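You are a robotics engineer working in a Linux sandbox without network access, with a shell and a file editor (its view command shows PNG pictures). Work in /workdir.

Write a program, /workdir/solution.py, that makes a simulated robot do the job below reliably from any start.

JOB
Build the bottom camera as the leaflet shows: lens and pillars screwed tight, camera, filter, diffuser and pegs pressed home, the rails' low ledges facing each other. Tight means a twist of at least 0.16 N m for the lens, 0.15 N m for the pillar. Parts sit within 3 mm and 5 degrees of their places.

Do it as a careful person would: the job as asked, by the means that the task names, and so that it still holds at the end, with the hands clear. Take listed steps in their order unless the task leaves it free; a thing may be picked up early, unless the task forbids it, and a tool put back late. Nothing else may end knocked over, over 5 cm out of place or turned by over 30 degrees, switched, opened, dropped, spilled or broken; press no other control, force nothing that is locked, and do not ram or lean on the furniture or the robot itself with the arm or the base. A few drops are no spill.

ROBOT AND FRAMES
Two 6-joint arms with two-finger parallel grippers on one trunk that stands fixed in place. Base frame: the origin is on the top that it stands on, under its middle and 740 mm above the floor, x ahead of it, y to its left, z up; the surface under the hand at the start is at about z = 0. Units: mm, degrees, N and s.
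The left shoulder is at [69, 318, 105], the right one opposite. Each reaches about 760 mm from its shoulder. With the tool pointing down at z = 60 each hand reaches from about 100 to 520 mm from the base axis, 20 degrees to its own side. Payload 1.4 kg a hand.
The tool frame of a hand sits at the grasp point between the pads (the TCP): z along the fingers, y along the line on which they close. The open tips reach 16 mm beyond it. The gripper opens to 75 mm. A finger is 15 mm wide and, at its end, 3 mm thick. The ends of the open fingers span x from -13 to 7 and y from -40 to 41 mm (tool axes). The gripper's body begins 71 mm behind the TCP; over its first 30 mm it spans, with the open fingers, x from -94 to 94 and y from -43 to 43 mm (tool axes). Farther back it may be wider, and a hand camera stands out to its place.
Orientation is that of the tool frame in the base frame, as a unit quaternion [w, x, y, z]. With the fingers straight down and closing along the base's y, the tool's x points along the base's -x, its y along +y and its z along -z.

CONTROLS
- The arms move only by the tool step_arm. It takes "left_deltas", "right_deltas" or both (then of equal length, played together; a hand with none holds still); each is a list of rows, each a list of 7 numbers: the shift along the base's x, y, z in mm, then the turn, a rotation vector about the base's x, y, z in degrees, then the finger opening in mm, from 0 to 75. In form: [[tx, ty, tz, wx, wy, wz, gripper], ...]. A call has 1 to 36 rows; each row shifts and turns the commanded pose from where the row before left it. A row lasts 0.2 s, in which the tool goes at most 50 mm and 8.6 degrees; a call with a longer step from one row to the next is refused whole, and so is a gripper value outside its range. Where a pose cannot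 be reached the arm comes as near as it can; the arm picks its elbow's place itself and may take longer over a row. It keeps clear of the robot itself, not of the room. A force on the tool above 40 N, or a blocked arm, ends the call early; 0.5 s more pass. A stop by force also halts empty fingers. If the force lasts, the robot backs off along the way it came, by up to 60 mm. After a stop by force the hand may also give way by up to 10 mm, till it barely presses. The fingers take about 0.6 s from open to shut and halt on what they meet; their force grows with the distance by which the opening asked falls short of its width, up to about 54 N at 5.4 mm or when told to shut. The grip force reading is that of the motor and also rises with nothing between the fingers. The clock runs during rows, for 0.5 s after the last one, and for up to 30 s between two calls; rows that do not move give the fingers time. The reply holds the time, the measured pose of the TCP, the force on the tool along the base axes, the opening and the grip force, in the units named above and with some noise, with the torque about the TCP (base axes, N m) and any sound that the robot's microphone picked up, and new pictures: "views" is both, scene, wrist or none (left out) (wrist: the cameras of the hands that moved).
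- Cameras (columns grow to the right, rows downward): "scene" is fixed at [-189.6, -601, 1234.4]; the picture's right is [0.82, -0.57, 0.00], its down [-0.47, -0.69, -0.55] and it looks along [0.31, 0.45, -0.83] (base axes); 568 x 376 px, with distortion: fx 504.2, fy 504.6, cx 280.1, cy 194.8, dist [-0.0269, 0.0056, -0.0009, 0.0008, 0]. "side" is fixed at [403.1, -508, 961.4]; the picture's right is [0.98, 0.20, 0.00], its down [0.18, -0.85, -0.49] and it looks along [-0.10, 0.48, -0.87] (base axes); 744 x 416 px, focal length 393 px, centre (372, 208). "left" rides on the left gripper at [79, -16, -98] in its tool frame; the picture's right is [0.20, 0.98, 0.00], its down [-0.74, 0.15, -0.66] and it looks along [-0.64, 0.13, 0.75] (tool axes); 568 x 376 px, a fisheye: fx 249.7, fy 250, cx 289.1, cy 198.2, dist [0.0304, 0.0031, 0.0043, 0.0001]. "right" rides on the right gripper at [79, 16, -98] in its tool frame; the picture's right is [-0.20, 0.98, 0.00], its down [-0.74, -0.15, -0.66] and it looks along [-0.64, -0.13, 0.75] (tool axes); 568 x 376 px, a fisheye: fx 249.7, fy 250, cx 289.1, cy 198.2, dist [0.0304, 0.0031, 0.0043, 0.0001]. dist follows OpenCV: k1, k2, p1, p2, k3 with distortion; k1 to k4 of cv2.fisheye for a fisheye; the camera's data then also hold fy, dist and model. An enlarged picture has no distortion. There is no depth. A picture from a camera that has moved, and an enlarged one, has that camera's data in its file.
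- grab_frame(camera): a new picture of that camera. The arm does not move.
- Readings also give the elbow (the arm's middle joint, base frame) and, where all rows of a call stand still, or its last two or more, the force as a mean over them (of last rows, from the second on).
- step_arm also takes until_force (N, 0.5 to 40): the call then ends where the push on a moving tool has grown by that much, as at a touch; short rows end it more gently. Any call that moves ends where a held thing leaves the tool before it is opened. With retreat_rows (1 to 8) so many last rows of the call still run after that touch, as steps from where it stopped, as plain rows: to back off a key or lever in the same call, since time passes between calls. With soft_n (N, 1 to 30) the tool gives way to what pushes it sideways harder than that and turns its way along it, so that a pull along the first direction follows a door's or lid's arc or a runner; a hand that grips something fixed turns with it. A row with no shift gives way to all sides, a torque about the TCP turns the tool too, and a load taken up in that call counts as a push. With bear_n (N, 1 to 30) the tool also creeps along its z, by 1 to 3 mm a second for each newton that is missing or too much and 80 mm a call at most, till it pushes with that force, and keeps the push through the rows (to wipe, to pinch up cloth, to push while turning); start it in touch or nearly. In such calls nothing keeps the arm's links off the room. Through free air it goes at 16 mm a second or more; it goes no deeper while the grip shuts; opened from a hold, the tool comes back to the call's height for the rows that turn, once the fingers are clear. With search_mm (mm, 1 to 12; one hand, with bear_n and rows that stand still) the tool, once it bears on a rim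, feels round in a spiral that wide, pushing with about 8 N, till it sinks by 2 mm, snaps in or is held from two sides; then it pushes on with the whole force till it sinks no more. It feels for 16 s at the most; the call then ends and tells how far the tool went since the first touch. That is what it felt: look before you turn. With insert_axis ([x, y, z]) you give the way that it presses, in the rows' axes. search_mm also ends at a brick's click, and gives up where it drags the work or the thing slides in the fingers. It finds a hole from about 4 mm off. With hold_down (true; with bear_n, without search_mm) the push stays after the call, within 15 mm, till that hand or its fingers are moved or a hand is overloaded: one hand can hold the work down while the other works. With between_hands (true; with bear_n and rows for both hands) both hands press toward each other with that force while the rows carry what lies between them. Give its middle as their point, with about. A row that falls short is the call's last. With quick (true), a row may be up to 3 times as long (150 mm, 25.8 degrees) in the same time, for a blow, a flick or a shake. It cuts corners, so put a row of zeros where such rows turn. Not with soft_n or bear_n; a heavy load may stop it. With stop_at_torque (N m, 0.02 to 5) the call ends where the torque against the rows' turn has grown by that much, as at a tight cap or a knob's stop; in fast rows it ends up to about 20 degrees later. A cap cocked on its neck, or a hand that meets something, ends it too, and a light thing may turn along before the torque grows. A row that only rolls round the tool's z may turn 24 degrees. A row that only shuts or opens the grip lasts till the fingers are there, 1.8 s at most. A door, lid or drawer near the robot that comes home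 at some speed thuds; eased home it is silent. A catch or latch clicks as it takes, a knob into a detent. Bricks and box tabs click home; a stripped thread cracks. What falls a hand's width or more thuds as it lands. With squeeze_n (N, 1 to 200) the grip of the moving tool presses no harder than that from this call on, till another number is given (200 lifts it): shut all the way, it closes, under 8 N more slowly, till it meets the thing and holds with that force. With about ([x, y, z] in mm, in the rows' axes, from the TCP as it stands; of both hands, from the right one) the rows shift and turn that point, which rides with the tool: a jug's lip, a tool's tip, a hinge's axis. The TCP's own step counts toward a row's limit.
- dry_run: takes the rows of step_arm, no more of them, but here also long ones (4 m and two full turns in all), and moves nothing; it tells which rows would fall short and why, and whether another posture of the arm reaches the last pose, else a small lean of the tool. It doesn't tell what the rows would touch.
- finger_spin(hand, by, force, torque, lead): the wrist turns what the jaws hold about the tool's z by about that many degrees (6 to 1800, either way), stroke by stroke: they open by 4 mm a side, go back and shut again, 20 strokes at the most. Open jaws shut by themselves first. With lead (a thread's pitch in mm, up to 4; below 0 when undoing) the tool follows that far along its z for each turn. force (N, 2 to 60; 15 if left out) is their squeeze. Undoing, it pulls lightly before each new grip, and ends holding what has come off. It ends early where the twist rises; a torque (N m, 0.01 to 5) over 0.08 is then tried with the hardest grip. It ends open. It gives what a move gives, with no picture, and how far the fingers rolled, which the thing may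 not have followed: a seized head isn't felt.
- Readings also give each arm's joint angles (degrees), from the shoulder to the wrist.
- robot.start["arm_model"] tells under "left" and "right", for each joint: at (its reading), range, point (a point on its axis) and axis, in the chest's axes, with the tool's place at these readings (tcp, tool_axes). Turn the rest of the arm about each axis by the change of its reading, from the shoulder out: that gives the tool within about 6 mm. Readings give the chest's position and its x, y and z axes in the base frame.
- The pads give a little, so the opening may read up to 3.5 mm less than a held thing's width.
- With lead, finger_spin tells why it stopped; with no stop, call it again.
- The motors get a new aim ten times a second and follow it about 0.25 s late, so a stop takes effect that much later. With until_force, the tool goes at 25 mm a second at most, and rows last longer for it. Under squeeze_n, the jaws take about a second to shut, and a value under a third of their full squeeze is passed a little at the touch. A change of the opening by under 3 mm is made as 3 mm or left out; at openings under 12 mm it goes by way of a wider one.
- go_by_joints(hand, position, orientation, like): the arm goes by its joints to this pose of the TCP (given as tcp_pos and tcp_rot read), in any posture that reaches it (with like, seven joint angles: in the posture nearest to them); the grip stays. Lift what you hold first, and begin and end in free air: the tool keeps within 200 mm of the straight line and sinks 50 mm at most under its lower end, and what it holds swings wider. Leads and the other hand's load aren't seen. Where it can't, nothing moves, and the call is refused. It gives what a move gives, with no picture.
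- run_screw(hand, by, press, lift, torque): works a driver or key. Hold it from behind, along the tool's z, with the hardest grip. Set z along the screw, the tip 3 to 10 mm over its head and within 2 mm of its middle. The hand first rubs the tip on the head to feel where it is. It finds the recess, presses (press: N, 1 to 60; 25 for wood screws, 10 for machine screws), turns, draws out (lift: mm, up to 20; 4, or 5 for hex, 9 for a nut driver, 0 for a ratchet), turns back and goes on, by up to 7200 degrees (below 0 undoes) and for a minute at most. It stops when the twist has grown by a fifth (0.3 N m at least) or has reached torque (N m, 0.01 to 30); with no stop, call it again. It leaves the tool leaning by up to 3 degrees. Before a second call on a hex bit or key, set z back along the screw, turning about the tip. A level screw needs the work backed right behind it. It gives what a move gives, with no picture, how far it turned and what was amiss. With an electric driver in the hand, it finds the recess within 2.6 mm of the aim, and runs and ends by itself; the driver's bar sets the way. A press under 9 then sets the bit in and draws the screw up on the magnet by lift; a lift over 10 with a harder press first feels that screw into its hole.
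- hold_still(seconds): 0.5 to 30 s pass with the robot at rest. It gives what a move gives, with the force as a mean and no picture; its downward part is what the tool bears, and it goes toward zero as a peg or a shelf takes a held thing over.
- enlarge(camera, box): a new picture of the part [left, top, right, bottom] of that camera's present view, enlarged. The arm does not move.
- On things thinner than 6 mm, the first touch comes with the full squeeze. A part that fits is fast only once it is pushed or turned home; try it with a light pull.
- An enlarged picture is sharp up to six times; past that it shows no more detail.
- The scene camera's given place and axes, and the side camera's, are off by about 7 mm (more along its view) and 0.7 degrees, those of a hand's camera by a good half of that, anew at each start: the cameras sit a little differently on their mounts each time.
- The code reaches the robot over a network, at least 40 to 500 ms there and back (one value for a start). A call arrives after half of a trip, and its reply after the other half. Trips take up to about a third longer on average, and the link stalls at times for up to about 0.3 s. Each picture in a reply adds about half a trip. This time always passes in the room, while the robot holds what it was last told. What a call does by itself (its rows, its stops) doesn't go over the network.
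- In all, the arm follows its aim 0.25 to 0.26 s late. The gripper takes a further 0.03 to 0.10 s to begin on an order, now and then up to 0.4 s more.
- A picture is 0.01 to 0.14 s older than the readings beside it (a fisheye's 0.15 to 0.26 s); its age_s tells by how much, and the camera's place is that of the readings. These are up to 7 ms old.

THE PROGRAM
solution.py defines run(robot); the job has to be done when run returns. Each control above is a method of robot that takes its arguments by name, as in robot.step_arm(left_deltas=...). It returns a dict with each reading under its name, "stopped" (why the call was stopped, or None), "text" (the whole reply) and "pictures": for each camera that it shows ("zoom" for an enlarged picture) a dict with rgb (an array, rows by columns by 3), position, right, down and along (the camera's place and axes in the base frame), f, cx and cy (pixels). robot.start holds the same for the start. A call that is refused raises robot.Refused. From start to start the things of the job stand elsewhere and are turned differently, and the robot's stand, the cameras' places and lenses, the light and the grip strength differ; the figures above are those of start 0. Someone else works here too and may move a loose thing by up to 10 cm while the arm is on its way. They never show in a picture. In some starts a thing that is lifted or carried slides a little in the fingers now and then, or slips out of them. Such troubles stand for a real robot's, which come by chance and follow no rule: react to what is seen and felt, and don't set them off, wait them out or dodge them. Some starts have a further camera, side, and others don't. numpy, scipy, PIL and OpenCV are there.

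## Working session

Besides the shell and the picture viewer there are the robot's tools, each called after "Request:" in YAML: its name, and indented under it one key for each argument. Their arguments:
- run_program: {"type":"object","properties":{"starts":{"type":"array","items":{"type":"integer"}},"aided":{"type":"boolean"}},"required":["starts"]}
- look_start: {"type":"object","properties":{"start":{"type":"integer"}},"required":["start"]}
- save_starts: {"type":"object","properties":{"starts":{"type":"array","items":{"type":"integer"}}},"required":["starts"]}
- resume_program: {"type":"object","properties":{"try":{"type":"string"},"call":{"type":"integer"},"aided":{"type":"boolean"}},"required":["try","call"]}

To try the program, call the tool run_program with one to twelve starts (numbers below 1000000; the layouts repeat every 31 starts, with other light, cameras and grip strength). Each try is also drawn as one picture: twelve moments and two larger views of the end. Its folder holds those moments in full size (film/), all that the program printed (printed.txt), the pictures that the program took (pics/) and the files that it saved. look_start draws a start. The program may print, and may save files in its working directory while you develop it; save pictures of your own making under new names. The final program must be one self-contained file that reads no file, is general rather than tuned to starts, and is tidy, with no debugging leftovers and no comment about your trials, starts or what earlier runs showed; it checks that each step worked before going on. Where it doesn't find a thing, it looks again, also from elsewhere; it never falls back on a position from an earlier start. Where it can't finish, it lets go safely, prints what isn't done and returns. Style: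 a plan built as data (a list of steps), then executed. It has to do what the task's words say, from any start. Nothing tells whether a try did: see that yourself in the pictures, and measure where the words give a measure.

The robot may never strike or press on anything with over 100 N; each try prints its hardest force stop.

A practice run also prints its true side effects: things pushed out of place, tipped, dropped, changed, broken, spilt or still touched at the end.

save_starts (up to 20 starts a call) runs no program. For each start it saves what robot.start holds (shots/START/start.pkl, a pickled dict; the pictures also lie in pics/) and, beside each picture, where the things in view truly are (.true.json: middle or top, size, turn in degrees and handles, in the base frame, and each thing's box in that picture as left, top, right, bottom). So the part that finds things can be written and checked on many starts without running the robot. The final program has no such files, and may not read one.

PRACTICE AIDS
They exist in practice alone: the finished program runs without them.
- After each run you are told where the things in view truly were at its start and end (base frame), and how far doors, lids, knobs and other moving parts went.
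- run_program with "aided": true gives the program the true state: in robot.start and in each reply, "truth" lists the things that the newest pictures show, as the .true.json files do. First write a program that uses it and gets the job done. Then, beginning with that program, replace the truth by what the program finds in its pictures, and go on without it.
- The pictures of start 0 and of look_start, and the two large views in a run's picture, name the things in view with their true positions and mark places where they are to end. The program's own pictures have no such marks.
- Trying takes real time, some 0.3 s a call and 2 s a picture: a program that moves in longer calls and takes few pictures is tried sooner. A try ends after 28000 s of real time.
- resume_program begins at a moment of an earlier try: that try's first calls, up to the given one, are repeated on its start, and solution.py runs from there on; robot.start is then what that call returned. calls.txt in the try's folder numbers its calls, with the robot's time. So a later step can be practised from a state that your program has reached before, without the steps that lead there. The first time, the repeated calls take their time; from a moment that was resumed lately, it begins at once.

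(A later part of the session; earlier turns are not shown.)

```bash
cd /workdir; cat dev/L.sh; cat dev/dbg.py; wc -l dev/src/*
```

```text
#!/bin/bash
# usage: L.sh [run dir glob] ; prints the log without successful observations
d=$(ls -d /workdir/runs/${1:-*} | tail -1)
grep -vE "obs [a-z ]* OK" $d/log.txt | cut -c1-${2:-200}; cat $d/printed.txt | tail -12
import sys,os,time,pickle; sys.path.insert(0,'/workdir/dev'); sys.path.insert(0,'/workdir')
os.environ['OMP_NUM_THREADS']=os.environ['OPENBLAS_NUM_THREADS']='1'
import main
from main import *
cv2.setNumThreads(1)
np.set_printoptions(precision=2,suppress=True,linewidth=200)
KINDS={'camera base':BASE,'camera':CAMERA,'lens':LENS,'lens filter':FILTER,'pillar':PILLAR,'brass peg':PEG,'carrier plate':PLATE,'ring light':LIGHT,'diffuser ring':DIFFUSER,'board rail':RAIL}
def truepose(t):
    R=turned(EZ,t['yaw'])@turned(EY,90 if t['tilt']>45 else 0); return pose(np.array(t['centre'])-R[:3,2]*t['size'][2]/2)@R
class Log:
    def __init__(s,robot):
        s.robot=robot; s.start=robot.start; s.Refused=robot.Refused; s.last=robot.start; s.n=0; s.truth=robot.start.get('truth'); s.f=open('log.txt','w'); s.g=open('texts.txt','w'); s.pic=0; s.t0=time.time(); s.wall=4200; s.troubles=99
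    def p(s,*a):
        print('[%d %.0f]'%(s.n,s.last['t']),*a,file=s.f,flush=True)
        if isinstance(a[0],str) and a[0]=='TROUBLE':
            s.troubles-=1
            if s.troubles<=0: raise SystemExit
    def tr(s,p): return terr(None,s,p).split(' est')[0]
    def rel(s,p,goal,tag=''): s.p('   REL',tag,twist(inv(goal)@p.pose),s.tr(p))
    def __getattr__(s,n):
        def f(**k):
            if time.time()-s.t0>s.wall: s.p('WALL LIMIT'); raise SystemExit
            r=getattr(s.robot,n)(**k); s.n+=1
            if 'left_tcp_pos' in r: s.last=r
            if r.get('truth'): s.truth=r['truth']
            x=[l for l in r['text'].split('\n') if not re.match(r"stops so far|(left|right)(_(tcp|force|mean|wrist|grip|grasp|joint|elbow)| joints allow)|chest|t:|truth|picture",l) and l.strip()]
            if n in('enlarge','grab_frame'): x=[]
            print(s.n,n,{a:((len(b),np.sum(b,0)[:6].round(1).tolist()) if 'deltas' in a else b) for a,b in k.items() if a!='box'},x,*[(h[0],r[h+'_joint angles'],r[h+'_force'],r[h+'_wrist_torque'],r[h+'_grip_width']) for h in ('left','right') if h+'_force' in r and (h+'_deltas' in k or k.get('hand')==h)],file=s.g,flush=True)
            if x: s.p('   TEXT',n,' | '.join(x)[:400])
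            return r
        return f
def overlay(cell,arm,view,parts):
    im=np.ascontiguousarray((255*(view.rgb[:,:,::-1]/255)**.75).astype(np.uint8))
    for part in parts:
        T=inv(arm.camera_place.pose)@part.pose; P,_=part.shape.edges(inv(T)[:3,3],view.focal[0]); X=apply(T,P); X=X[view.shows(X)]
        if len(X) and not isinstance(part.shape,Fingers): X=X[~cell.hidden(arm,X,part)]
        for u in view.pixels(X): cv2.circle(im,tuple((u*16).astype(int)),18,(0,0,255) if part.parent is not arm else (255,0,255),-1,cv2.LINE_AA,4)
    return im
def hook(R):
    os.makedirs('ov',exist_ok=True)
    obs,fit0=Cell.observe,View.fit
    def fit(s,*a,**k): R.fit=fit0(s,*a,**k); return R.fit
    def observe(s,arm,view,part,*a,**k):
        before=inv(arm.camera_place.pose)@part.pose; t0=time.process_time()
        r=obs(s,arm,view,part,*a,**k); f=R.fit
        if f: R.p('     obs',part.kind.name,'OK ' if r else 'BAD','q%.2f v%.1f s%.0f'%(f.quality,f.share,f.surprise),difference(arm.camera_place.pose@f.pose,arm.camera_place.pose@before),'%.2fs'%(time.process_time()-t0))
        view.__dict__.setdefault('seen',[]).append(part)
        cv2.imwrite('ov/%04d.jpg'%R.n,overlay(s,arm,view,view.seen),[1,85])
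        return r
    Cell.observe=observe; View.fit=fit
def terr(cell,R,part):
    T=[t for t in R.truth or [] if KINDS.get(t['name']) is part.kind]
    if not T: return 'no truth'
    c=apply(part.pose,EZ*T[0]['size'][2]/2); t=min(T,key=lambda t:norm(c-t['centre']))
    I=lambda v:np.array(v,int).tolist()
    return f"{part.kind.name} {I(t['centre'])} yaw {I(t['yaw'])} tilt {t['tilt']} z {I(t['foot_top_z'])} est {c.round(1)} lean {lean(part.pose):.1f}"
def save(cell,R,name):
    for o in [cell]+cell.arms: o.robot=None
    pickle.dump((cell,R.n),open(f'{name}.pkl','wb'))
    for o in [cell]+cell.arms: o.robot=R
    R.p('CHECKPOINT',name)
def load(R,path):
    cell,R.n=pickle.load(open('/workdir/runs/'+path,'rb'))
    for o in [cell]+cell.arms: o.robot=R
    K={k.name:k for k in [*KINDS.values(),HOLDER]}
    for p in cell.parts: p.kind=K[p.kind.name]; p.shape=holder_shape() if p.kind is HOLDER else p.kind.shape
    return cell
def part(cell,kind,k=0): return [p for p in cell.parts if p.kind.name==kind][k]
def resync(cell,R,p):
    T=[t for t in R.truth if KINDS.get(t['name']) is p.kind]
    t=min(T,key=lambda t:norm(p.middle-t['centre'])); p.reset(truepose(t),resting(1,1))
def rel(cell,R,p,goal):
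    R.p('   REL',p.kind.name,twist(inv(goal)@p.pose),'|',terr(cell,R,p).split(' est')[0])
def st(R,a,tag=''):
    R.p('   ST',tag,'pos',a.pose[:3,3],'aim-read',difference(a.aim,a.read_pose()),'F',a.reading('force'),'T',a.reading('wrist_torque'),'w',a.reading('grip_width'),a.reading('grasp_force'))
def bring(cell,R,p,goal):
    t=time.process_time(); legs=route(cell,p,goal()); R.p('ROUTE',[(a.side,n,twist(T).round()) for a,n,T in legs],round(route.cost,1),round(time.process_time()-t,1))
    for a,n,T in legs[:-1]:
        pick(cell,a,p,n); R.p(terr(cell,R,p), twist(p.value@p.kind.grasps[n].tool))
        set_down(cell,a,n,T); R.p(terr(cell,R,p))
    a,n,_=legs[-1]
    pick(cell,a,p,n); R.p(terr(cell,R,p), twist(p.value@p.kind.grasps[n].tool))
    turn=easiest_turn(cell,a,p,n,goal()); return a,n,turn,lambda h: raised(goal()@turn,h)@inv(p.value)
def report(cell,R):
    import lay; cwd=os.getcwd(); s=int(cwd.split('start')[-1])%31; os.chdir('/workdir'); T=lay.things(s); os.chdir(cwd)
    R.p('BENCH',twist(cell.bench.pose),'leaflet',cell.bench.leaflet is not None and twist(inv(cell.bench.pose)@cell.bench.leaflet)); o=[]
    for p in cell.parts:
        C=[t for t in T if KINDS.get(t['name']) is p.kind]
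        if not C: o.append(f'{p.kind.name} {p.middle.round()}'); continue
        c=apply(p.pose,EZ*C[0]['size'][2]/2); t=min(C,key=lambda t:norm(c-t['centre'])); yaw=np.degrees(np.arctan2(p.pose[1,0],p.pose[0,0]))
        o.append(f"{p.kind.name} {norm(c-t['centre']):.0f}"+(f" y{(yaw-t['yaw']+90)%360-90:.0f}" if p.kind is RAIL else ''))
    R.p('STOCK','; '.join(o))
def go(robot,resume=None,steps=None,stop=99,wall=4200,troubles=6):
    R=Log(robot); R.wall=wall; R.troubles=troubles; hook(R); t0=time.process_time(); sv0,co0=main.survey,main.carry_out
    if resume:
        cell=load(R,resume+'.pkl'); mounted=[cell.parts[i] for i in cell.mounted]
        for a in cell.arms: a.grasp=None
        main.Cell=lambda robot: cell; main.survey=lambda *a: None
    else:
        def survey(cell,stock):
            try: sv0(cell,stock)
            finally: report(cell,R)
            cell.mounted=[]; save(cell,R,'c0')
        main.survey=survey; mounted=[]
    def carry_out(cell,step,done):
        i=len(done)
        if i<len(mounted): return mounted[i]
        if i>=stop: raise SystemExit
        p=co0(cell,step,done); cell.mounted=[cell.parts.index(q) for q in done+[p]]; save(cell,R,'c%d'%(i+1)); return p
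    main.carry_out=carry_out
    try: main.run(R)
    except SystemExit: pass
    R.p('FINISHED cpu',round(time.process_time()-t0))
def goal_of(cell,kind,k=0):
    step=[s for s in PLAN if s.kind is kind][k%sum(s.kind is kind for s in PLAN)]
    return (part(cell,'base').pose if step.on is BASE else goal_of(cell,step.on)[0])@step.place,step
def drops(robot,kinds,wall=1500,resume=None):
    R=Log(robot); R.wall=wall; hook(R); rng=np.random.default_rng(int(os.getcwd().split('start')[-1]))
    try:
        if resume: cell=load(R,resume+'.pkl')
        else:
            cell=Cell(R)
            try: survey(cell,STOCK)
            finally: report(cell,R)
            cell.mounted=[]; save(cell,R,'c0')
        count={}
        for kind in kinds:
            k=count[kind]=count.get(kind,-1)+1; P=[p for p in cell.parts if p.kind is kind]; p=P[k%len(P)]; goal,step=goal_of(cell,kind,k)
            for attempt in range(3):
              try:
                if attempt: recover(cell); locate(cell,p)
                a,g,T=route(cell,p,goal,step.leeway)[0]; pick(cell,a,p,g)
                T=T@easiest_turn(cell,a,p,g,T,step.leeway); way=cell.path(a,a.solve(raised(T,30)@inv(p.value)))
                share=rng.choice([0,.25,.25,.5,1]); mid=a.angles+share*(way[0]-a.angles)
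                if share: a.follow([mid],35,rest=0)
                R.p('DROP',kind.name,share,p.middle); a.set_grip(g.width+7); break
              except (Trouble,R.Refused) as e: R.p('TROUBLE0',e)
            for attempt in range(3):
              try:
                recover(cell)
                if not isinstance(p.parent,Arm): locate(cell,p)
                R.p('FOUND',terr(cell,R,p)); save(cell,R,'d%d'%R.n)
                a,g,T=route(cell,p,goal,step.leeway)[0]
                if a.held is not p: pick(cell,a,p,g)
                R.p('PICKED',terr(cell,R,p),'zdot %.2f'%p.pose[2,2])
                for T in stopovers(cell,p,cell.obstacles(a,[p],alone=True),60,also=[pose()]*(kind in (RAIL,PLATE))):
                    if np.isfinite(hold_costs(a,kind,[a.grasp],T,cell.obstacles(a,[p],alone=True)).min()): set_down(cell,a,T); break
                R.p('DONE',kind.name,a.held); break
              except (Trouble,R.Refused) as e:
                R.p('TROUBLE1',e,[(t['centre'],t['tilt']) for t in R.truth if KINDS.get(t['name']) is kind])
                if 'be found' in str(e): break
            for a in cell.arms:
                if a.held: a.set_grip(75); cell.parts.remove(a.held); a.held=None
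    except SystemExit: pass
    R.p('FINISHED')
   93 dev/src/1_geo.py
  326 dev/src/2_shape.py
  238 dev/src/3_vision.py
  263 dev/src/4_arm.py
  130 dev/src/5_parts.py
  276 dev/src/6_world.py
   91 dev/src/70_route.py
  246 dev/src/75_find.py
   97 dev/src/8_hand.py
  280 dev/src/90_mount.py
 2040 total
```

```bash
cd /workdir; for s in 0 2 4 6 8 10; do echo "=== $s"; dev/L.sh 036_start$s | grep -E "DROP|FOUND|PICKED|DONE|TROUBLE|STOCK" | cut -c1-220; done
```

```text
=== 0
[110 416] STOCK base 7; plate 4; peg holder [471. 424.   7.]; peg 15; peg 14; peg 13; peg 54; ring light 1; diffuser 7; rail 7 y-1; rail 9 y-1; camera 10; filter 14; lens 14; pillar 11; pillar 16; pil
[125 443] DROP peg 1.0 [442.23 515.39 204.37]
[140 469] FOUND peg [398, 499, 12] yaw -58 tilt 102 z [-3, 27] est [413.4 497.5   7. ] lean 90.0
[150 489] PICKED peg [397, 498, 35] yaw -58 tilt 102 z [20, 50] est [410.8 500.4  30.2] lean 89.9 zdot 0.00
[153 502] TROUBLE1 the peg has slid in the fingers [([119.0, -120.0, 36.0], 99), ([454.0, 450.0, 40.0], 0), ([461.0, 400.0, 40.0], 0)]
[157 508] FOUND peg [119, -119, 49] yaw 110 tilt 99 z [35, 63] est [ 118.6 -118.    49.3] lean 100.1
[157 508] PICKED peg [119, -119, 49] yaw 110 tilt 99 z [35, 63] est [ 118.6 -118.    49.3] lean 100.1 zdot -0.18
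[168 535] DONE peg None
[179 556] DROP peg 0.5 [506.94 543.54 145.19]
[198 594] FOUND peg [513, 514, 7] yaw -145 tilt 90 z [-2, 17] est [528.4 514.2   7. ] lean 90.0
[214 632] PICKED peg [511, 513, 30] yaw -130 tilt 90 z [20, 40] est [525.1 514.   31.7] lean 90.7 zdot -0.01
[225 656] DONE peg None
[240 683] DROP rail 0.25 [196.48 165.79  58.86]
[253 701] FOUND rail [187, 158, 8] yaw -51 tilt 0 z [0, 16] est [194.3 158.4   8. ] lean 0.2
[263 718] PICKED rail [187, 158, 33] yaw -51 tilt 0 z [25, 42] est [193.4 159.3  33.5] lean 0.6 zdot 1.00
[273 741] DONE rail None
[284 766] DROP peg 0.25 [527.14 423.36 167.34]
[310 819] FOUND peg [306, 435, 7] yaw -9 tilt 90 z [-3, 17] est [317.5 439.    7. ] lean 90.0
[322 844] PICKED peg [305, 434, 31] yaw -11 tilt 91 z [21, 42] est [318.7 436.6  31.3] lean 89.5 zdot 0.01
[330 863] DONE peg None
[348 904] DROP filter 0.25 [292.34 504.26  53.98]
[358 916] FOUND filter [282, 500, 6] yaw 17 tilt 0 z [0, 12] est [294.3 504.7   6. ] lean 0.0
[372 941] PICKED filter [280, 499, 30] yaw 17 tilt 1 z [24, 36] est [293.2 502.8  31.3] lean 0.5 zdot 1.00
[381 961] DONE filter None
[393 982] DROP peg 0.0 [476.92 352.23  64.81]
[412 1016] FOUND peg [198, 3, 7] yaw -46 tilt 90 z [-3, 17] est [203.6   4.3   6.9] lean 90.0
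=== 2
[104 394] STOCK base 3; plate 2; peg holder [404. 551.   7.]; peg 46; peg 5; peg 6; peg 7; ring light 2; diffuser 4; rail 3 y-1; rail 3 y-0; camera 4; filter 5; lens 9; pillar 2; pillar 5; pillar 1; p
[117 423] DROP peg 1.0 [354.68 184.55 154.79]
[136 459] FOUND peg [382, 531, 40] yaw -130 tilt 0 z [6, 73] est [444.5 246.2   6.9] lean 90.0
[148 486] PICKED peg [382, 531, 40] yaw -130 tilt 0 z [6, 73] est [446.1 249.   31.2] lean 89.8 zdot 0.00
[158 504] DONE peg None
[176 550] DROP pillar 0.25 [185.52 107.27  77.32]
[190 578] FOUND pillar [219, 162, 13] yaw -112 tilt 90 z [-2, 28] est [218.6 161.7  13. ] lean 89.9
[192 594] TROUBLE1 a place is out of reach [([219.0, 162.0, 13.0], 90), ([299.0, 709.0, 13.0], 90), ([267.0, 596.0, 13.0], 90), ([131.0, 484.0, 13.0], 90)]
[201 606] FOUND pillar [219, 162, 13] yaw -112 tilt 90 z [-2, 28] est [218.3 161.1  13. ] lean 90.0
[211 629] PICKED pillar [218, 162, 39] yaw -111 tilt 90 z [23, 54] est [219.  161.5  38.9] lean 90.3 zdot -0.00
[223 653] DONE pillar None
[237 679] DROP peg 0.0 [384.8  533.19  60.7 ]
[242 687] FOUND peg [382, 530, 55] yaw -130 tilt 1 z [22, 89] est [386.  532.6  78.4] lean 1.8
[242 687] PICKED peg [382, 530, 55] yaw -130 tilt 1 z [22, 89] est [386.  532.6  78.4] lean 1.8 zdot 1.00
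[242 687] DONE peg <main.Part object at 0x7f231c0c5fd0>
[262 732] DROP lens 0.25 [430.91 707.22 119.41]
[275 752] FOUND lens [464, 759, 17] yaw 145 tilt 90 z [-2, 36] est [469.5 764.9  17. ] lean 89.9
[289 781] PICKED lens [465, 761, 43] yaw 140 tilt 91 z [24, 63] est [469.8 765.2  45.4] lean 90.8 zdot -0.01
[300 806] DONE lens None
[314 837] DROP rail 0.25 [429.38 110.91  80.69]
[327 853] FOUND rail [427, 111, 8] yaw -90 tilt 0 z [0, 16] est [427.6 110.1   8. ] lean 0.0
[341 876] PICKED rail [427, 112, 30] yaw -91 tilt 1 z [21, 39] est [426.8 110.5  30.3] lean 0.8 zdot 1.00
[349 893] DONE rail None
[366 926] DROP peg 1.0 [486.28 521.88 185.11]
[381 950] FOUND peg [529, 443, 7] yaw -154 tilt 90 z [0, 14] est [534.3 442.3   7. ] lean 90.1
[381 950] TROUBLE1 no way to bring the peg to its place [([529.0, 443.0, 7.0], 90), ([414.0, 569.0, 40.0], 0), ([382.0, 530.0, 40.0], 0)]
[385 973] FOUND peg [529, 443, 7] yaw -154 tilt 90 z [0, 14] est [534.3 442.6   6.9] lean 90.1
[385 973] TROUBLE1 no way to bring the peg to its place [([529.0, 443.0, 7.0], 90), ([414.0, 569.0, 40.0], 0), ([382.0, 530.0, 40.0], 0)]
[389 994] FOUND peg [529, 443, 7] yaw -154 tilt 90 z [0, 14] est [534.4 442.8   6.9] lean 90.1
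[389 994] TROUBLE1 no way to bring the peg to its place [([529.0, 443.0, 7.0], 90), ([414.0, 569.0, 40.0], 0), ([382.0, 530.0, 40.0], 0)]
=== 4
[112 421] STOCK base 10; plate 12; peg holder [391. -64.   7.]; peg 9; peg 9; peg 10; peg 11; ring light 7; diffuser 10; rail 11 y-1; rail 14 y-2; camera 7; filter [254.  19.   6.]; lens 16; pillar 12
[127 450] DROP rail 0.5 [ 531.67 -166.01  192.48]
[150 490] FOUND rail [464, -152, 7] yaw -93 tilt 90 z [0, 14] est [ 469.2 -161.4    8. ] lean 0.1
[162 514] PICKED rail [466, -152, 33] yaw -93 tilt 90 z [26, 40] est [ 470.  -162.5   33.4] lean 0.5 zdot 1.00
[171 538] DONE rail None
[184 563] DROP peg 1.0 [ 354.41 -226.67  158.58]
[269 717] TROUBLE1 the peg can't be found [([386.0, 17.0, 40.0], 0), ([384.0, -33.0, 40.0], 0), ([383.0, -83.0, 40.0], 0), ([347.0, -220.0, 48.0], 0)]
[280 736] DROP camera 1.0 [ 318.78 -131.65   83.98]
[290 748] FOUND camera [316, -133, 23] yaw 31 tilt 0 z [0, 45] est [ 322.1 -139.6   22. ] lean 90.0
[300 769] PICKED camera [317, -133, 47] yaw 31 tilt 0 z [24, 69] est [ 323.8 -139.3   46.8] lean 90.3 zdot -0.01
[310 789] DONE camera None
[321 811] DROP peg 0.25 [ 407.57 -127.58   89.1 ]
[331 823] FOUND peg [399, -121, 48] yaw -98 tilt 0 z [14, 81] est [ 434.5 -116.8    7. ] lean 90.0
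[335 836] TROUBLE1 the peg is not where it was [([386.0, 17.0, 40.0], 0), ([384.0, -33.0, 40.0], 0), ([399.0, -121.0, 48.0], 0), ([347.0, -220.0, 48.0], 0)]
[343 847] FOUND peg [399, -121, 48] yaw -98 tilt 0 z [14, 81] est [ 433.6 -126.1    7. ] lean 90.0
[347 859] TROUBLE1 the peg is not where it was [([386.0, 17.0, 40.0], 0), ([384.0, -33.0, 40.0], 0), ([399.0, -121.0, 48.0], 0), ([347.0, -220.0, 48.0], 0)]
[355 870] FOUND peg [399, -121, 48] yaw -98 tilt 0 z [14, 81] est [ 422.3 -122.3    7. ] lean 90.0
[359 880] TROUBLE1 the peg is not where it was [([386.0, 17.0, 40.0], 0), ([384.0, -33.0, 40.0], 0), ([399.0, -121.0, 48.0], 0), ([347.0, -220.0, 48.0], 0)]
[372 908] DROP diffuser 1.0 [ 367.29 -295.06  163.26]
=== 6
[117 457] STOCK base 16; plate 18; peg holder [329.  95.   7.]; peg 49; peg 11; peg 11; peg 9; ring light 23; diffuser 22; rail 14 y1; rail 14 y1; camera 9; filter 12; lens 11; pillar 8; pillar 12; pi
[131 495] DROP peg 0.25 [353.65 -35.95  80.41]
[223 719] TROUBLE1 the peg can't be found [([327.0, 169.0, 40.0], 0), ([321.0, 119.0, 40.0], 0), ([316.0, 69.0, 40.0], 0)]
[235 756] DROP peg 0.25 [382.61   1.93  87.62]
[339 1071] TROUBLE1 the peg can't be found [([327.0, 169.0, 40.0], 0), ([321.0, 119.0, 40.0], 0), ([369.0, -1.0, 34.0], 0)]
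=== 8
[108 448] STOCK base 1; plate 4; peg holder [443. 135.   7.]; peg 47; peg 4; peg 5; peg 5; ring light 4; diffuser 2; rail 3 y-0; rail 4 y0; camera 6; filter 1; lens 4; pillar 5; pillar 6; pillar 6; pi
[122 485] DROP peg 0.5 [412.16 -88.33 147.23]
[141 522] FOUND peg [443, 106, 40] yaw -90 tilt 0 z [6, 73] est [406.8 -31.8   6.9] lean 90.0
[142 534] TROUBLE1 a place is out of reach [([443.0, 206.0, 40.0], 0), ([443.0, 156.0, 40.0], 0), ([443.0, 106.0, 40.0], 0)]
[150 544] FOUND peg [443, 106, 40] yaw -90 tilt 0 z [6, 73] est [406.9 -31.8   6.9] lean 90.0
[164 595] PICKED peg [443, 106, 40] yaw -90 tilt 0 z [6, 73] est [407.1 -26.8  33.7] lean 89.9 zdot 0.00
[172 612] DONE peg None
[183 636] DROP pillar 0.25 [363.61 155.82  64.72]
[196 657] FOUND pillar [367, 148, 13] yaw -120 tilt 90 z [-2, 28] est [364.3 151.5  13. ] lean 90.1
[206 683] PICKED pillar [366, 150, 36] yaw -114 tilt 91 z [21, 51] est [364.1 154.6  36.3] lean 90.9 zdot -0.02
[218 707] DONE pillar None
[237 754] DROP peg 0.25 [425.12  26.64 122.9 ]
[258 807] FOUND peg [428, -12, 7] yaw -173 tilt 90 z [-1, 15] est [425.8 -10.4   6.9] lean 90.0
[272 833] PICKED peg [430, -12, 30] yaw -172 tilt 90 z [21, 38] est [428.2 -10.   30.1] lean 88.5 zdot 0.03
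[283 864] DONE peg None
[296 908] DROP lens 1.0 [228.34  71.65  47.49]
[309 928] FOUND lens [232, 69, 17] yaw 135 tilt 90 z [0, 34] est [230.6  70.8  17. ] lean 90.0
[320 963] PICKED lens [233, 71, 44] yaw -116 tilt 91 z [26, 61] est [231.1  75.1  43.6] lean 89.6 zdot 0.01
[328 982] DONE lens None
[340 1007] DROP rail 0.0 [323.04  -8.62  32.87]
[350 1022] FOUND rail [325, -11, 8] yaw 176 tilt 0 z [0, 16] est [323.2  -7.8   8. ] lean 0.0
[360 1043] TROUBLE1 the rail has slid in the fingers [([325.0, -11.0, 32.0], 1), ([405.0, -358.0, 8.0], 0)]
[364 1050] FOUND rail [325, -11, 47] yaw 175 tilt 1 z [38, 55] est [322.3  -7.8  56.5] lean 7.1
[364 1050] PICKED rail [325, -11, 47] yaw 175 tilt 1 z [38, 55] est [322.3  -7.8  56.5] lean 7.1 zdot 0.99
[364 1050] DONE rail <main.Part object at 0x7fe0969caa50>
=== 10
[110 485] STOCK base 4; plate 7; peg holder [429.  38.   7.]; peg 51; peg 1; peg 2; peg 1; ring light 9; diffuser 6; rail 4 y0; rail 8 y-1; camera 1; filter 2; lens 2; pillar 4; pillar 4; pillar 2; pi
[122 514] DROP rail 0.5 [ 434.17 -279.69   79.07]
[141 553] FOUND rail [454, -276, 7] yaw -85 tilt 90 z [0, 14] est [ 446.2 -281.8    8.1] lean 0.1
[145 566] TROUBLE1 the rail is not where it was [([451.0, -333.0, 7.0], 90), ([434.0, -461.0, 8.0], 0)]
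[171 627] FOUND rail [451, -333, 7] yaw -86 tilt 90 z [0, 14] est [ 444.2 -340.7    8. ] lean 0.0
[183 657] TROUBLE1 the rail has slid in the fingers [([444.0, -334.0, 30.0], 91), ([434.0, -461.0, 8.0], 0)]
[187 666] FOUND rail [442, -333, 44] yaw -86 tilt 91 z [37, 52] est [ 438.  -337.2   52.7] lean 5.1
[187 666] PICKED rail [442, -333, 44] yaw -86 tilt 91 z [37, 52] est [ 438.  -337.2   52.7] lean 5.1 zdot 1.00
[187 666] DONE rail <main.Part object at 0x7fd2ecc62850>
[201 701] DROP peg 1.0 [ 351.13 -331.6   160.85]
[228 759] FOUND peg [426, 14, 40] yaw -95 tilt 0 z [6, 73] est [ 372.  -347.9    7. ] lean 90.0
[228 759] TROUBLE1 no way to bring the peg to its place [([435.0, 114.0, 40.0], 0), ([430.0, 64.0, 40.0], 0), ([426.0, 14.0, 40.0], 0)]
[232 785] FOUND peg [426, 14, 40] yaw -95 tilt 0 z [6, 73] est [ 371.6 -347.1    7. ] lean 90.0
[232 785] TROUBLE1 no way to bring the peg to its place [([435.0, 114.0, 40.0], 0), ([430.0, 64.0, 40.0], 0), ([426.0, 14.0, 40.0], 0)]
[236 810] FOUND peg [426, 14, 40] yaw -95 tilt 0 z [6, 73] est [ 371.8 -347.1    7. ] lean 90.0
[236 810] TROUBLE1 no way to bring the peg to its place [([435.0, 114.0, 40.0], 0), ([430.0, 64.0, 40.0], 0), ([426.0, 14.0, 40.0], 0)]
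[249 860] DROP camera 0.25 [331.89 -93.25  98.89]
[273 915] FOUND camera [380, -123, 22] yaw -115 tilt 90 z [0, 44] est [ 381.  -124.3   21.9] lean 90.0
[285 942] PICKED camera [377, -123, 45] yaw -114 tilt 90 z [23, 68] est [ 378.3 -120.8   45.7] lean 90.8 zdot -0.01
[296 970] DONE camera None
[311 1008] DROP peg 0.25 [436.55 -97.9  118.16]
```

```bash
cd /workdir/dev/src; cat 1_geo* 2_shape*
```

```text
"""Builds the bottom camera with two arms, guided by the cameras on their hands.

One Kalman filter holds the errors of both arms and the pose of every part; it is fed by fitting
the edges of part models to pictures. A planner picks hand, grasp and path, and sets a part down
on the way where it has to be turned or passed to the other hand. PLAN lists the steps.
Units are mm, degrees, N and s; poses are 4x4 matrices in the robot's base frame.
"""
import itertools
import re
from contextlib import contextmanager, suppress
from dataclasses import dataclass

import cv2
import numpy as np
from numpy.linalg import inv, norm
from scipy.spatial.transform import Rotation

EX, EY, EZ = np.eye(3)
CORNERS = [(1, 1), (1, -1), (-1, -1), (-1, 1)]
RANDOM = np.random.default_rng(0)


class Trouble(Exception):
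    """An action did not have the effect that it should have had."""


# ---------------------------------------------------------------- rigid motions

def pose(shift=(0, 0, 0), turn=(0, 0, 0)):
    """Pose(s) from a shift and a rotation vector."""
    shift, turn = np.broadcast_arrays(np.asarray(shift, float), np.asarray(turn, float))
    T = np.zeros(shift.shape[:-1] + (4, 4))
    R = Rotation.from_rotvec(turn.reshape(-1, 3).copy(), degrees=True).as_matrix()
    T[..., :3, :3], T[..., :3, 3], T[..., 3, 3] = R.reshape(shift.shape + (3,)), shift, 1
    return T


def turned(axis, angle):
    return pose(turn=np.multiply.outer(angle, axis))


def raised(T, height):
    return pose(np.multiply.outer(height, EZ)) @ T


def motion(d):
    return pose(d[..., :3], d[..., 3:])


def twist(T):
    """The inverse of motion()."""
    return np.r_[T[:3, 3], Rotation.from_matrix(T[:3, :3]).as_rotvec(degrees=True)]


def difference(A, B):
    """Shift and turn, in the outer axes, that lead from B to A."""
    return np.r_[A[:3, 3] - B[:3, 3], twist(A @ inv(B))[3:]]


def nudged(T, d):
    """The inverse of difference()."""
    return pose(T[:3, 3] + d[..., :3], d[..., 3:]) @ pose(-T[:3, 3]) @ T


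def apply(T, points):
    if T.ndim == 2:
        return points @ T[:3, :3].T + T[:3, 3]
    return points @ T[:, :3, :3].transpose(0, 2, 1) + T[:, None, :3, 3]


def adjoint(T):
    """Maps a small motion of frame T to the same motion of the outer frame."""
    A = np.zeros((6, 6))
    A[:3, :3] = A[3:, 3:] = T[:3, :3]
    A[:3, 3:] = np.radians(np.cross(T[:3, 3], T[:3, :3].T).T)
    return A


def from_axes(origin, *axes):
    T = pose(origin)
    T[:3, :3] = Rotation.from_matrix(np.transpose(axes)).as_matrix()
    return T


def lean(T):
    """Angle between a pose's z axis and the outer z axis."""
    return np.degrees(np.arccos(np.clip(T[..., 2, 2], -1, 1)))


def unit(v):
    return v / (norm(v, axis=-1, keepdims=True) + 1e-12)


# ---------------------------------------------------------------- shapes

class Shape:
    """Solids, for clearance and for what hides what, and edges, for fitting to pictures.

    An edge sample holds a point, its direction, the normals and widths of the two faces that
    meet there, its rounding, and whether it also shows when it is not part of the outline."""

    def __init__(self):
        self.solids, self.samples, self.cones = [], np.zeros((0, 16)), []

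    def edge(self, points, along, a, b, rounding=0, widths=(99, 99), crease=True):
        columns = [np.broadcast_to(v, (len(points), len(np.atleast_2d(v)[0])))
                   for v in (points, along, a, b, (rounding, *widths, crease))]
        self.samples = np.vstack([self.samples, np.hstack(columns)])

    def line(self, start, end, a, b, spacing=5, **options):
        span = np.subtract(end, start)
        count = int(np.clip(norm(span) / spacing, 3, 24))
        points = start + np.outer((np.arange(count) + 0.5) / count * 0.92 + 0.04, span)
        self.edge(points, unit(span), a, b, **options)

    def rim(self, centre, radius, a, b, rounding=0, **options):
        """A circular edge; the normals a and b are given as (outward, upward)."""
        count = int(np.clip(2 * radius, 12, 56))
        out = turned(EZ, (np.arange(count) + 0.5) * 360 / count)[:, :3, 0]
        a, b = out * a[0] + EZ * a[1], out * b[0] + EZ * b[1]
        points = centre + radius * out - rounding * (a + b)
        self.edge(points, np.cross(EZ, out), a, b, rounding, **options)

    def solid(self, low, high, is_round=False, bore=0):
        centre, half = np.add(high, low) / 2, np.subtract(high, low) / 2
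        self.solids.append((centre, half, is_round, bore))
        return self

    def box(self, low, high, rounding=0, crease=True):
        self.solid(np.add(low, 0.3 * rounding), np.subtract(high, 0.3 * rounding))
        centre, half, axes = np.add(high, low) / 2, np.subtract(high, low) / 2, np.eye(3)
        for i, (a, b) in itertools.product(range(3), CORNERS):
            j, k = (i + 1) % 3, (i + 2) % 3
            middle = centre + (a * axes[j] + b * axes[k]) * (half - rounding)
            reach = axes[i] * (half - rounding)
            self.line(middle - reach, middle + reach, a * axes[j], b * axes[k], rounding=rounding,
                      widths=(2 * half[k], 2 * half[j]), crease=crease)

    def cylinder(self, radius, z0, z1, at=(0, 0), top_radius=None, bore=0, ends=(-1, 1), **options):
        """A cylinder, cone or tube along z; ends tells which of its rims can be seen."""
        radii = {-1: radius, 1: top_radius or radius}
        rounding = options.get("rounding", 0)
        half = min(radii.values()) - 0.3 * rounding
        self.solid((*np.subtract(at, half), z0), (*np.add(at, half), z1 - 0.3 * rounding), True, bore)
        for end in ends:
            centre, widths = (*at, z1 if end > 0 else z0), (z1 - z0, radii[end] - bore)
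            self.rim(centre, radii[end], (1, 0), (0, end), widths=widths, **options)
            if bore:
                self.rim(centre, bore, (-1, 0), (0, end), widths=widths)
        self.cones.append((at, radius, radii[1], z0 + rounding, z1 - rounding))

    def bounds(self):
        """Centre and radius of a ball that holds the shape."""
        ends = np.array([c + s * half for c, half, _, _ in self.solids for s in (-1, 1)])
        return (ends.max(0) + ends.min(0)) / 2, norm(np.ptp(ends, axis=0)) / 2

    def corners(self):
        signs = np.array(list(itertools.product((-1, 1), repeat=3)))
        return np.vstack([centre + signs * half for centre, half, _, _ in self.solids])

    def edges(self, eye, focal):
        """Points and directions of the edges that show from eye."""
        points, along, a, b = (self.samples[:, i:i + 3] for i in (0, 3, 6, 9))
        rounding, width_a, width_b, crease = self.samples[:, 12:].T
        sight, distance = unit(eye - points), norm(eye - points, axis=1)
        face_a, face_b = (a * sight).sum(1), (b * sight).sum(1)
        outline = face_a * face_b < 0
        across = unit(np.cross(sight, along))
        across *= np.sign((across * (a + b)).sum(1))[:, None]
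        points = points + rounding[:, None] * np.where(outline[:, None], across, unit(a + b))
        distinct = np.minimum(face_a * width_a, face_b * width_b) * focal / distance > 3
        shown = outline | (distinct & (crease > 0))
        points, along = [points[shown]], [along[shown]]
        for at, r0, r1, z0, z1 in self.cones:
            offset, slope = eye[:2] - at, (r1 - r0) / (z1 - z0)
            cosine = (r0 + (eye[2] - z0) * slope) / norm(offset)
            count = int(np.clip((z1 - z0) / 2.5, 2, 24))
            rise = (z1 - z0) * ((np.arange(count) + 0.5) / count * 0.9 + 0.05)
            for side in (-1, 1) if abs(cosine) < 1 else ():
                angle = np.arctan2(offset[1], offset[0]) + side * np.arccos(cosine)
                out = np.array([np.cos(angle), np.sin(angle), 0])
                points.append((*at, z0) + r0 * out + np.outer(rise, EZ + slope * out))
                along.append(np.tile(EZ + slope * out, (count, 1)))
        points, along = np.vstack(points), np.vstack(along)
        shown = ~self.hides(eye, points)
        return points[shown], along[shown]

    def hides(self, eye, points, margin=-0.15):
        """Which points lie behind the shape, grown by margin, as seen from eye."""
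        rays = points - eye + 1e-9
        hidden = np.zeros(len(points), bool)
        for centre, half, is_round, bore in self.solids:
            start = eye - centre
            low, high = (-half - margin - start) / rays, (half + margin - start) / rays
            enter = np.minimum(low, high).max(1).clip(0)
            leave = np.maximum(low, high).min(1).clip(None, 1)
            if is_round:
                square = (rays[:, :2] ** 2).sum(1)
                nearest = -rays[:, :2] @ start[:2] / square
                miss = start[:2] @ start[:2] / square - nearest ** 2
                outer, inner = (np.sqrt((r * r / square - miss).clip(0))
                                for r in (half[0] + margin, max(bore - margin, 0)))
                enter, leave = np.maximum(enter, nearest - outer), np.minimum(leave, nearest + outer)
                leave[(enter > nearest - inner) & (leave < nearest + inner)] = -1
            hidden |= enter < leave
        return hidden

    def centroid(self):
        return np.average([solid[0] for solid in self.solids], 0, [solid[1].prod() for solid in self.solids])

    def scatter(self):
        """Random points within the shape."""
        points = []
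        for centre, half, is_round, bore in self.solids:
            inner = RANDOM.uniform(-1, 1, (int(half.prod() / 8) + 1, 3)) * np.maximum(half - 1.5, 0.1)
            radius = norm(inner[:, :2], axis=1)
            points.append(centre + (inner[(radius < half[0] - 1.5) & (radius > bore)] if is_round else inner))
        return RANDOM.permutation(np.vstack(points))[:1000]

    def balls(self):
        """Rows of centre and radius that roughly fill the shape."""
        rows = []
        for centre, half, is_round, _ in self.solids:
            radius = min(half.min(), 13)
            steps = [np.linspace(radius - h, h - radius, int((h - radius) / 6 + 1.9)) for h in half]
            grid = np.array(list(itertools.product(*steps)))
            if is_round:
                grid = grid[norm(grid[:, :2], axis=1) <= half[0] - radius + 3]
            rows.append(np.c_[centre + grid, np.full(len(grid), radius)])
        return np.vstack(rows)


class Fingers(Shape):
    """The gripper at one opening, in the tool frame."""

    # A finger's cross-sections: z, least x, greatest x, thickness.
    SECTIONS = np.array([(-71, -92, 14, 25), (-54, -88, 11, 25), (-40, -55, 10, 18),
                         (-15, -29, 8, 8), (0, -18, 7, 5), (14, -5, 7, 3)], float)
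    OUTER = np.array([(6.24, 3.0, 13.3), (6.41, 7.56, -13.13), (6.51, 23.65, -51.94)])
    INNER = np.array([(6.8, -0.08, 13.95), (-4.61, -0.04, 14.29), (-17.49, 0, 0.35)])
    # Balls round the gripper's body and the wrist.
    BODY = np.array([(x, y, -84, 17) for x in (-80, -54, -28, -2) for y in (-30, 0, 30)]
                    + [(-44, 0, z, 38) for z in (-115, -140, -166)] + [(25, 0, -125, 15)], float)

    def __init__(self, opening):
        super().__init__()
        self.opening = opening
        self.solid((-20, -opening / 2 - 20, -50), (10, opening / 2 + 20, 14))

    def edges(self, eye, focal):
        points, along = [], []
        for side in (-1, 1):
            inner_shows = side * eye[1] < self.opening / 2 - 3
            for corners in (self.OUTER, self.INNER)[:1 + inner_shows]:
                corners = (corners + EY * self.opening / 2) * (1, side, 1)
                for start, end in zip(corners, corners[1:]):
                    points.append(start + np.outer(np.linspace(0.08, 0.85, 14), end - start))
                    along.append(np.tile(unit(end - start), (14, 1)))
        return np.vstack(points), np.vstack(along)

    def hides(self, eye, points, margin=0.7):
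        z = np.arange(-70, 14.1, 3)
        least, greatest, thickness = (np.interp(z, *self.SECTIONS[:, [0, i]].T) for i in (1, 2, 3))
        rays = points - eye
        share = (z - eye[2]) / np.maximum(rays[:, 2:], 1e-3)
        x, y = eye[0] + share * rays[:, :1], eye[1] + share * rays[:, 1:2]
        depth = np.abs(y) - self.opening / 2
        finger = (x > least - margin) & (x < greatest + margin) \
            & (depth > -margin) & (depth < thickness + margin)
        body = (z < -58) & (x < 10) & (np.abs(y) < 75)
        return ((finger | body) & (share < 1)).any(1)

    def balls(self):
        rows = []
        for z in (14, 7, 0, -8, -17, -28, -40, -54, -68):
            least, greatest, thickness = (np.interp(z, *self.SECTIONS[:, [0, i]].T) for i in (1, 2, 3))
            radius = thickness / 2
            for x in np.linspace(least + radius, greatest - radius, 3 if z > -10 else 4):
                rows.append((x, radius, z, radius))
        rows = np.array(rows + [(x, y, -56, 4) for x in (-93, 11) for y in (4, 26)]) + (0, self.opening / 2, 0, 0)
        return np.vstack([rows, rows * (1, -1, 1, 1)])


def base_shape():
    shape = Shape()
    shape.box((-88, -70, 0), (88, 70, 14), rounding=1.4, crease=False)
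    for a, b in CORNERS:
        shape.cylinder(4, 14, 25.7, (72.2 * a, 54.2 * b), ends=(1,))
    inner, outer, top = 22.65, 28.25, 23.2
    for side in turned(EZ, [0, 90, 180, 270]):
        out, across = side[:3, 0], side[:3, 1]
        ends = apply(side, np.array([(inner, -outer, 14), (outer, outer, top)]))
        shape.solid(ends.min(0), ends.max(0))
        for reach, normal in ((outer, out), (inner, -out)):
            for z, widths in ((14, (99, 99)), (top, (9, 5.6))):
                middle = out * reach + z * EZ
                shape.line(middle - across * reach, middle + across * reach, normal, EZ, widths=widths)
    return shape


def camera_shape():
    shape = Shape()
    shape.box((-22, -22, 0), (22, 22, 40), rounding=2, crease=False)
    shape.cylinder(17, 40, 45, bore=12.9, ends=(1,))
    shape.rim((0, 0, 40), 17, (1, 0), (0, 1))
    return shape


def lens_shape():
    shape = Shape()
    shape.cylinder(12, 0, 4, ends=(-1,))
    shape.cylinder(17, 4, 40)
    shape.cylinder(14.8, 40, 48, ends=(1,))
    for z in (20.8, 22.1):
        shape.rim((0, 0, z), 17, (1, 0), (1, 0))
    shape.rim((0, 0, 48), 12, (0, 1), (0, 1))
    return shape


def filter_shape():
    shape = Shape()
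    shape.cylinder(19, 0, 12, rounding=1, crease=False)
    shape.rim((0, 0, 12), 15, (0, 1), (0, 1))
    return shape


def pillar_shape():
    shape = Shape()
    shape.cylinder(13, 0, 80, rounding=0.7)
    shape.cylinder(3.6, 80, 90, ends=())
    shape.cylinder(3.6, 90, 93, top_radius=2.2, ends=(1,))
    return shape


def plate_shape():
    shape = Shape()
    shape.box((-84, -66, 0), (84, 66, 6))
    shape.cylinder(25, 6, 16, bore=21.3, ends=(1,))
    shape.rim((0, 0, 6), 25, (1, 0), (0, 1))
    for a, b in CORNERS:
        shape.rim((72 * a, 54 * b, 6), 4.6, (-1, 0), (0, 1))
        shape.rim((64 * a, 28 * b, 6), 4.4, (-1, 0), (0, 1))
    return shape


def light_shape():
    shape = Shape()
    shape.cylinder(46, 0, 28, bore=26.2)
    return shape


def diffuser_shape():
    shape = Shape()
    shape.cylinder(25.5, 0, 6, bore=21.5, ends=(-1,))
    shape.cylinder(46, 6, 14.5, bore=21.5, ends=(-1,))
    shape.cylinder(46, 14.5, 16, top_radius=44.5, bore=21.5, ends=(1,), crease=False)
    shape.rim((0, 0, 14.5), 46, (1, 0), (0.7, 0.7))
    return shape


def peg_shape(shape=None, place=(0, 0, 0)):
    shape, at, z = shape or Shape(), place[:2], place[2]
    shape.cylinder(3.6, z, z + 8, at, ends=(-1,))
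    shape.cylinder(7, z + 8, z + 58, at, rounding=0.6, crease=False)
    shape.cylinder(3, z + 58, z + 63.6, at, ends=())
    shape.cylinder(3, z + 63.6, z + 67, at, top_radius=1.6, ends=(1,), crease=False)
    return shape


def rail_shape():
    shape = Shape()
    shape.box((-78, -7, 0), (78, 7, 10))
    shape.box((-56, -2.5, 10), (56, 7, 16))
    for x in (-64, 64):
        shape.rim((x, 0, 10), 3.4, (-1, 0), (0, 1))
    return shape


def holder_shape(pegs=()):
    shape = Shape()
    shape.box((-101, -22.3, 0), (101, 22.3, 13.5), crease=False)
    for place in pegs:
        peg_shape(shape, place)
    return shape


class Obstacles:
    """The table and a set of posed shapes, asked for their distance from balls."""

    FAR = 30.0

    def __init__(self, posed_shapes, bench):
        self.solids, self.bench, boxes = [], bench, []
        for T, shape in posed_shapes:
            for centre, half, is_round, bore in shape.solids:
                frame = T @ pose(centre)
                self.solids.append((inv(frame).astype(np.float32), half, is_round, bore))
                boxes.append(frame[:3, 3] + np.outer((-1, 1), np.abs(frame[:3, :3]) @ half))
        self.low, self.high = np.array(boxes).transpose(1, 0, 2)

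    def gaps(self, points, radii, floor=0):
        """For each row of balls, the least gap between them and anything."""
        gaps = np.minimum(self.FAR, (points[..., 2] - radii - floor).min(1))
        points, reach = points.astype(np.float32), radii.max() + self.FAR
        low, high = points.min(1)[:, None] - reach, points.max(1)[:, None] + reach
        near = ((self.low < high) & (self.high > low)).all(2)
        for i in np.flatnonzero(near.any(0)):
            to_local, half, is_round, bore = self.solids[i]
            x, y, z = np.abs(apply(to_local, points[near[:, i]])).transpose(2, 0, 1)
            if is_round:
                radius = np.hypot(x, y)
                side = np.maximum(radius - half[0], bore - radius)
            else:
                side = np.maximum(x - half[0], y - half[1])
            gap = (np.maximum(side, z - half[2]) - radii).min(1)
            gaps[near[:, i]] = np.minimum(gaps[near[:, i]], gap)
        return gaps
```

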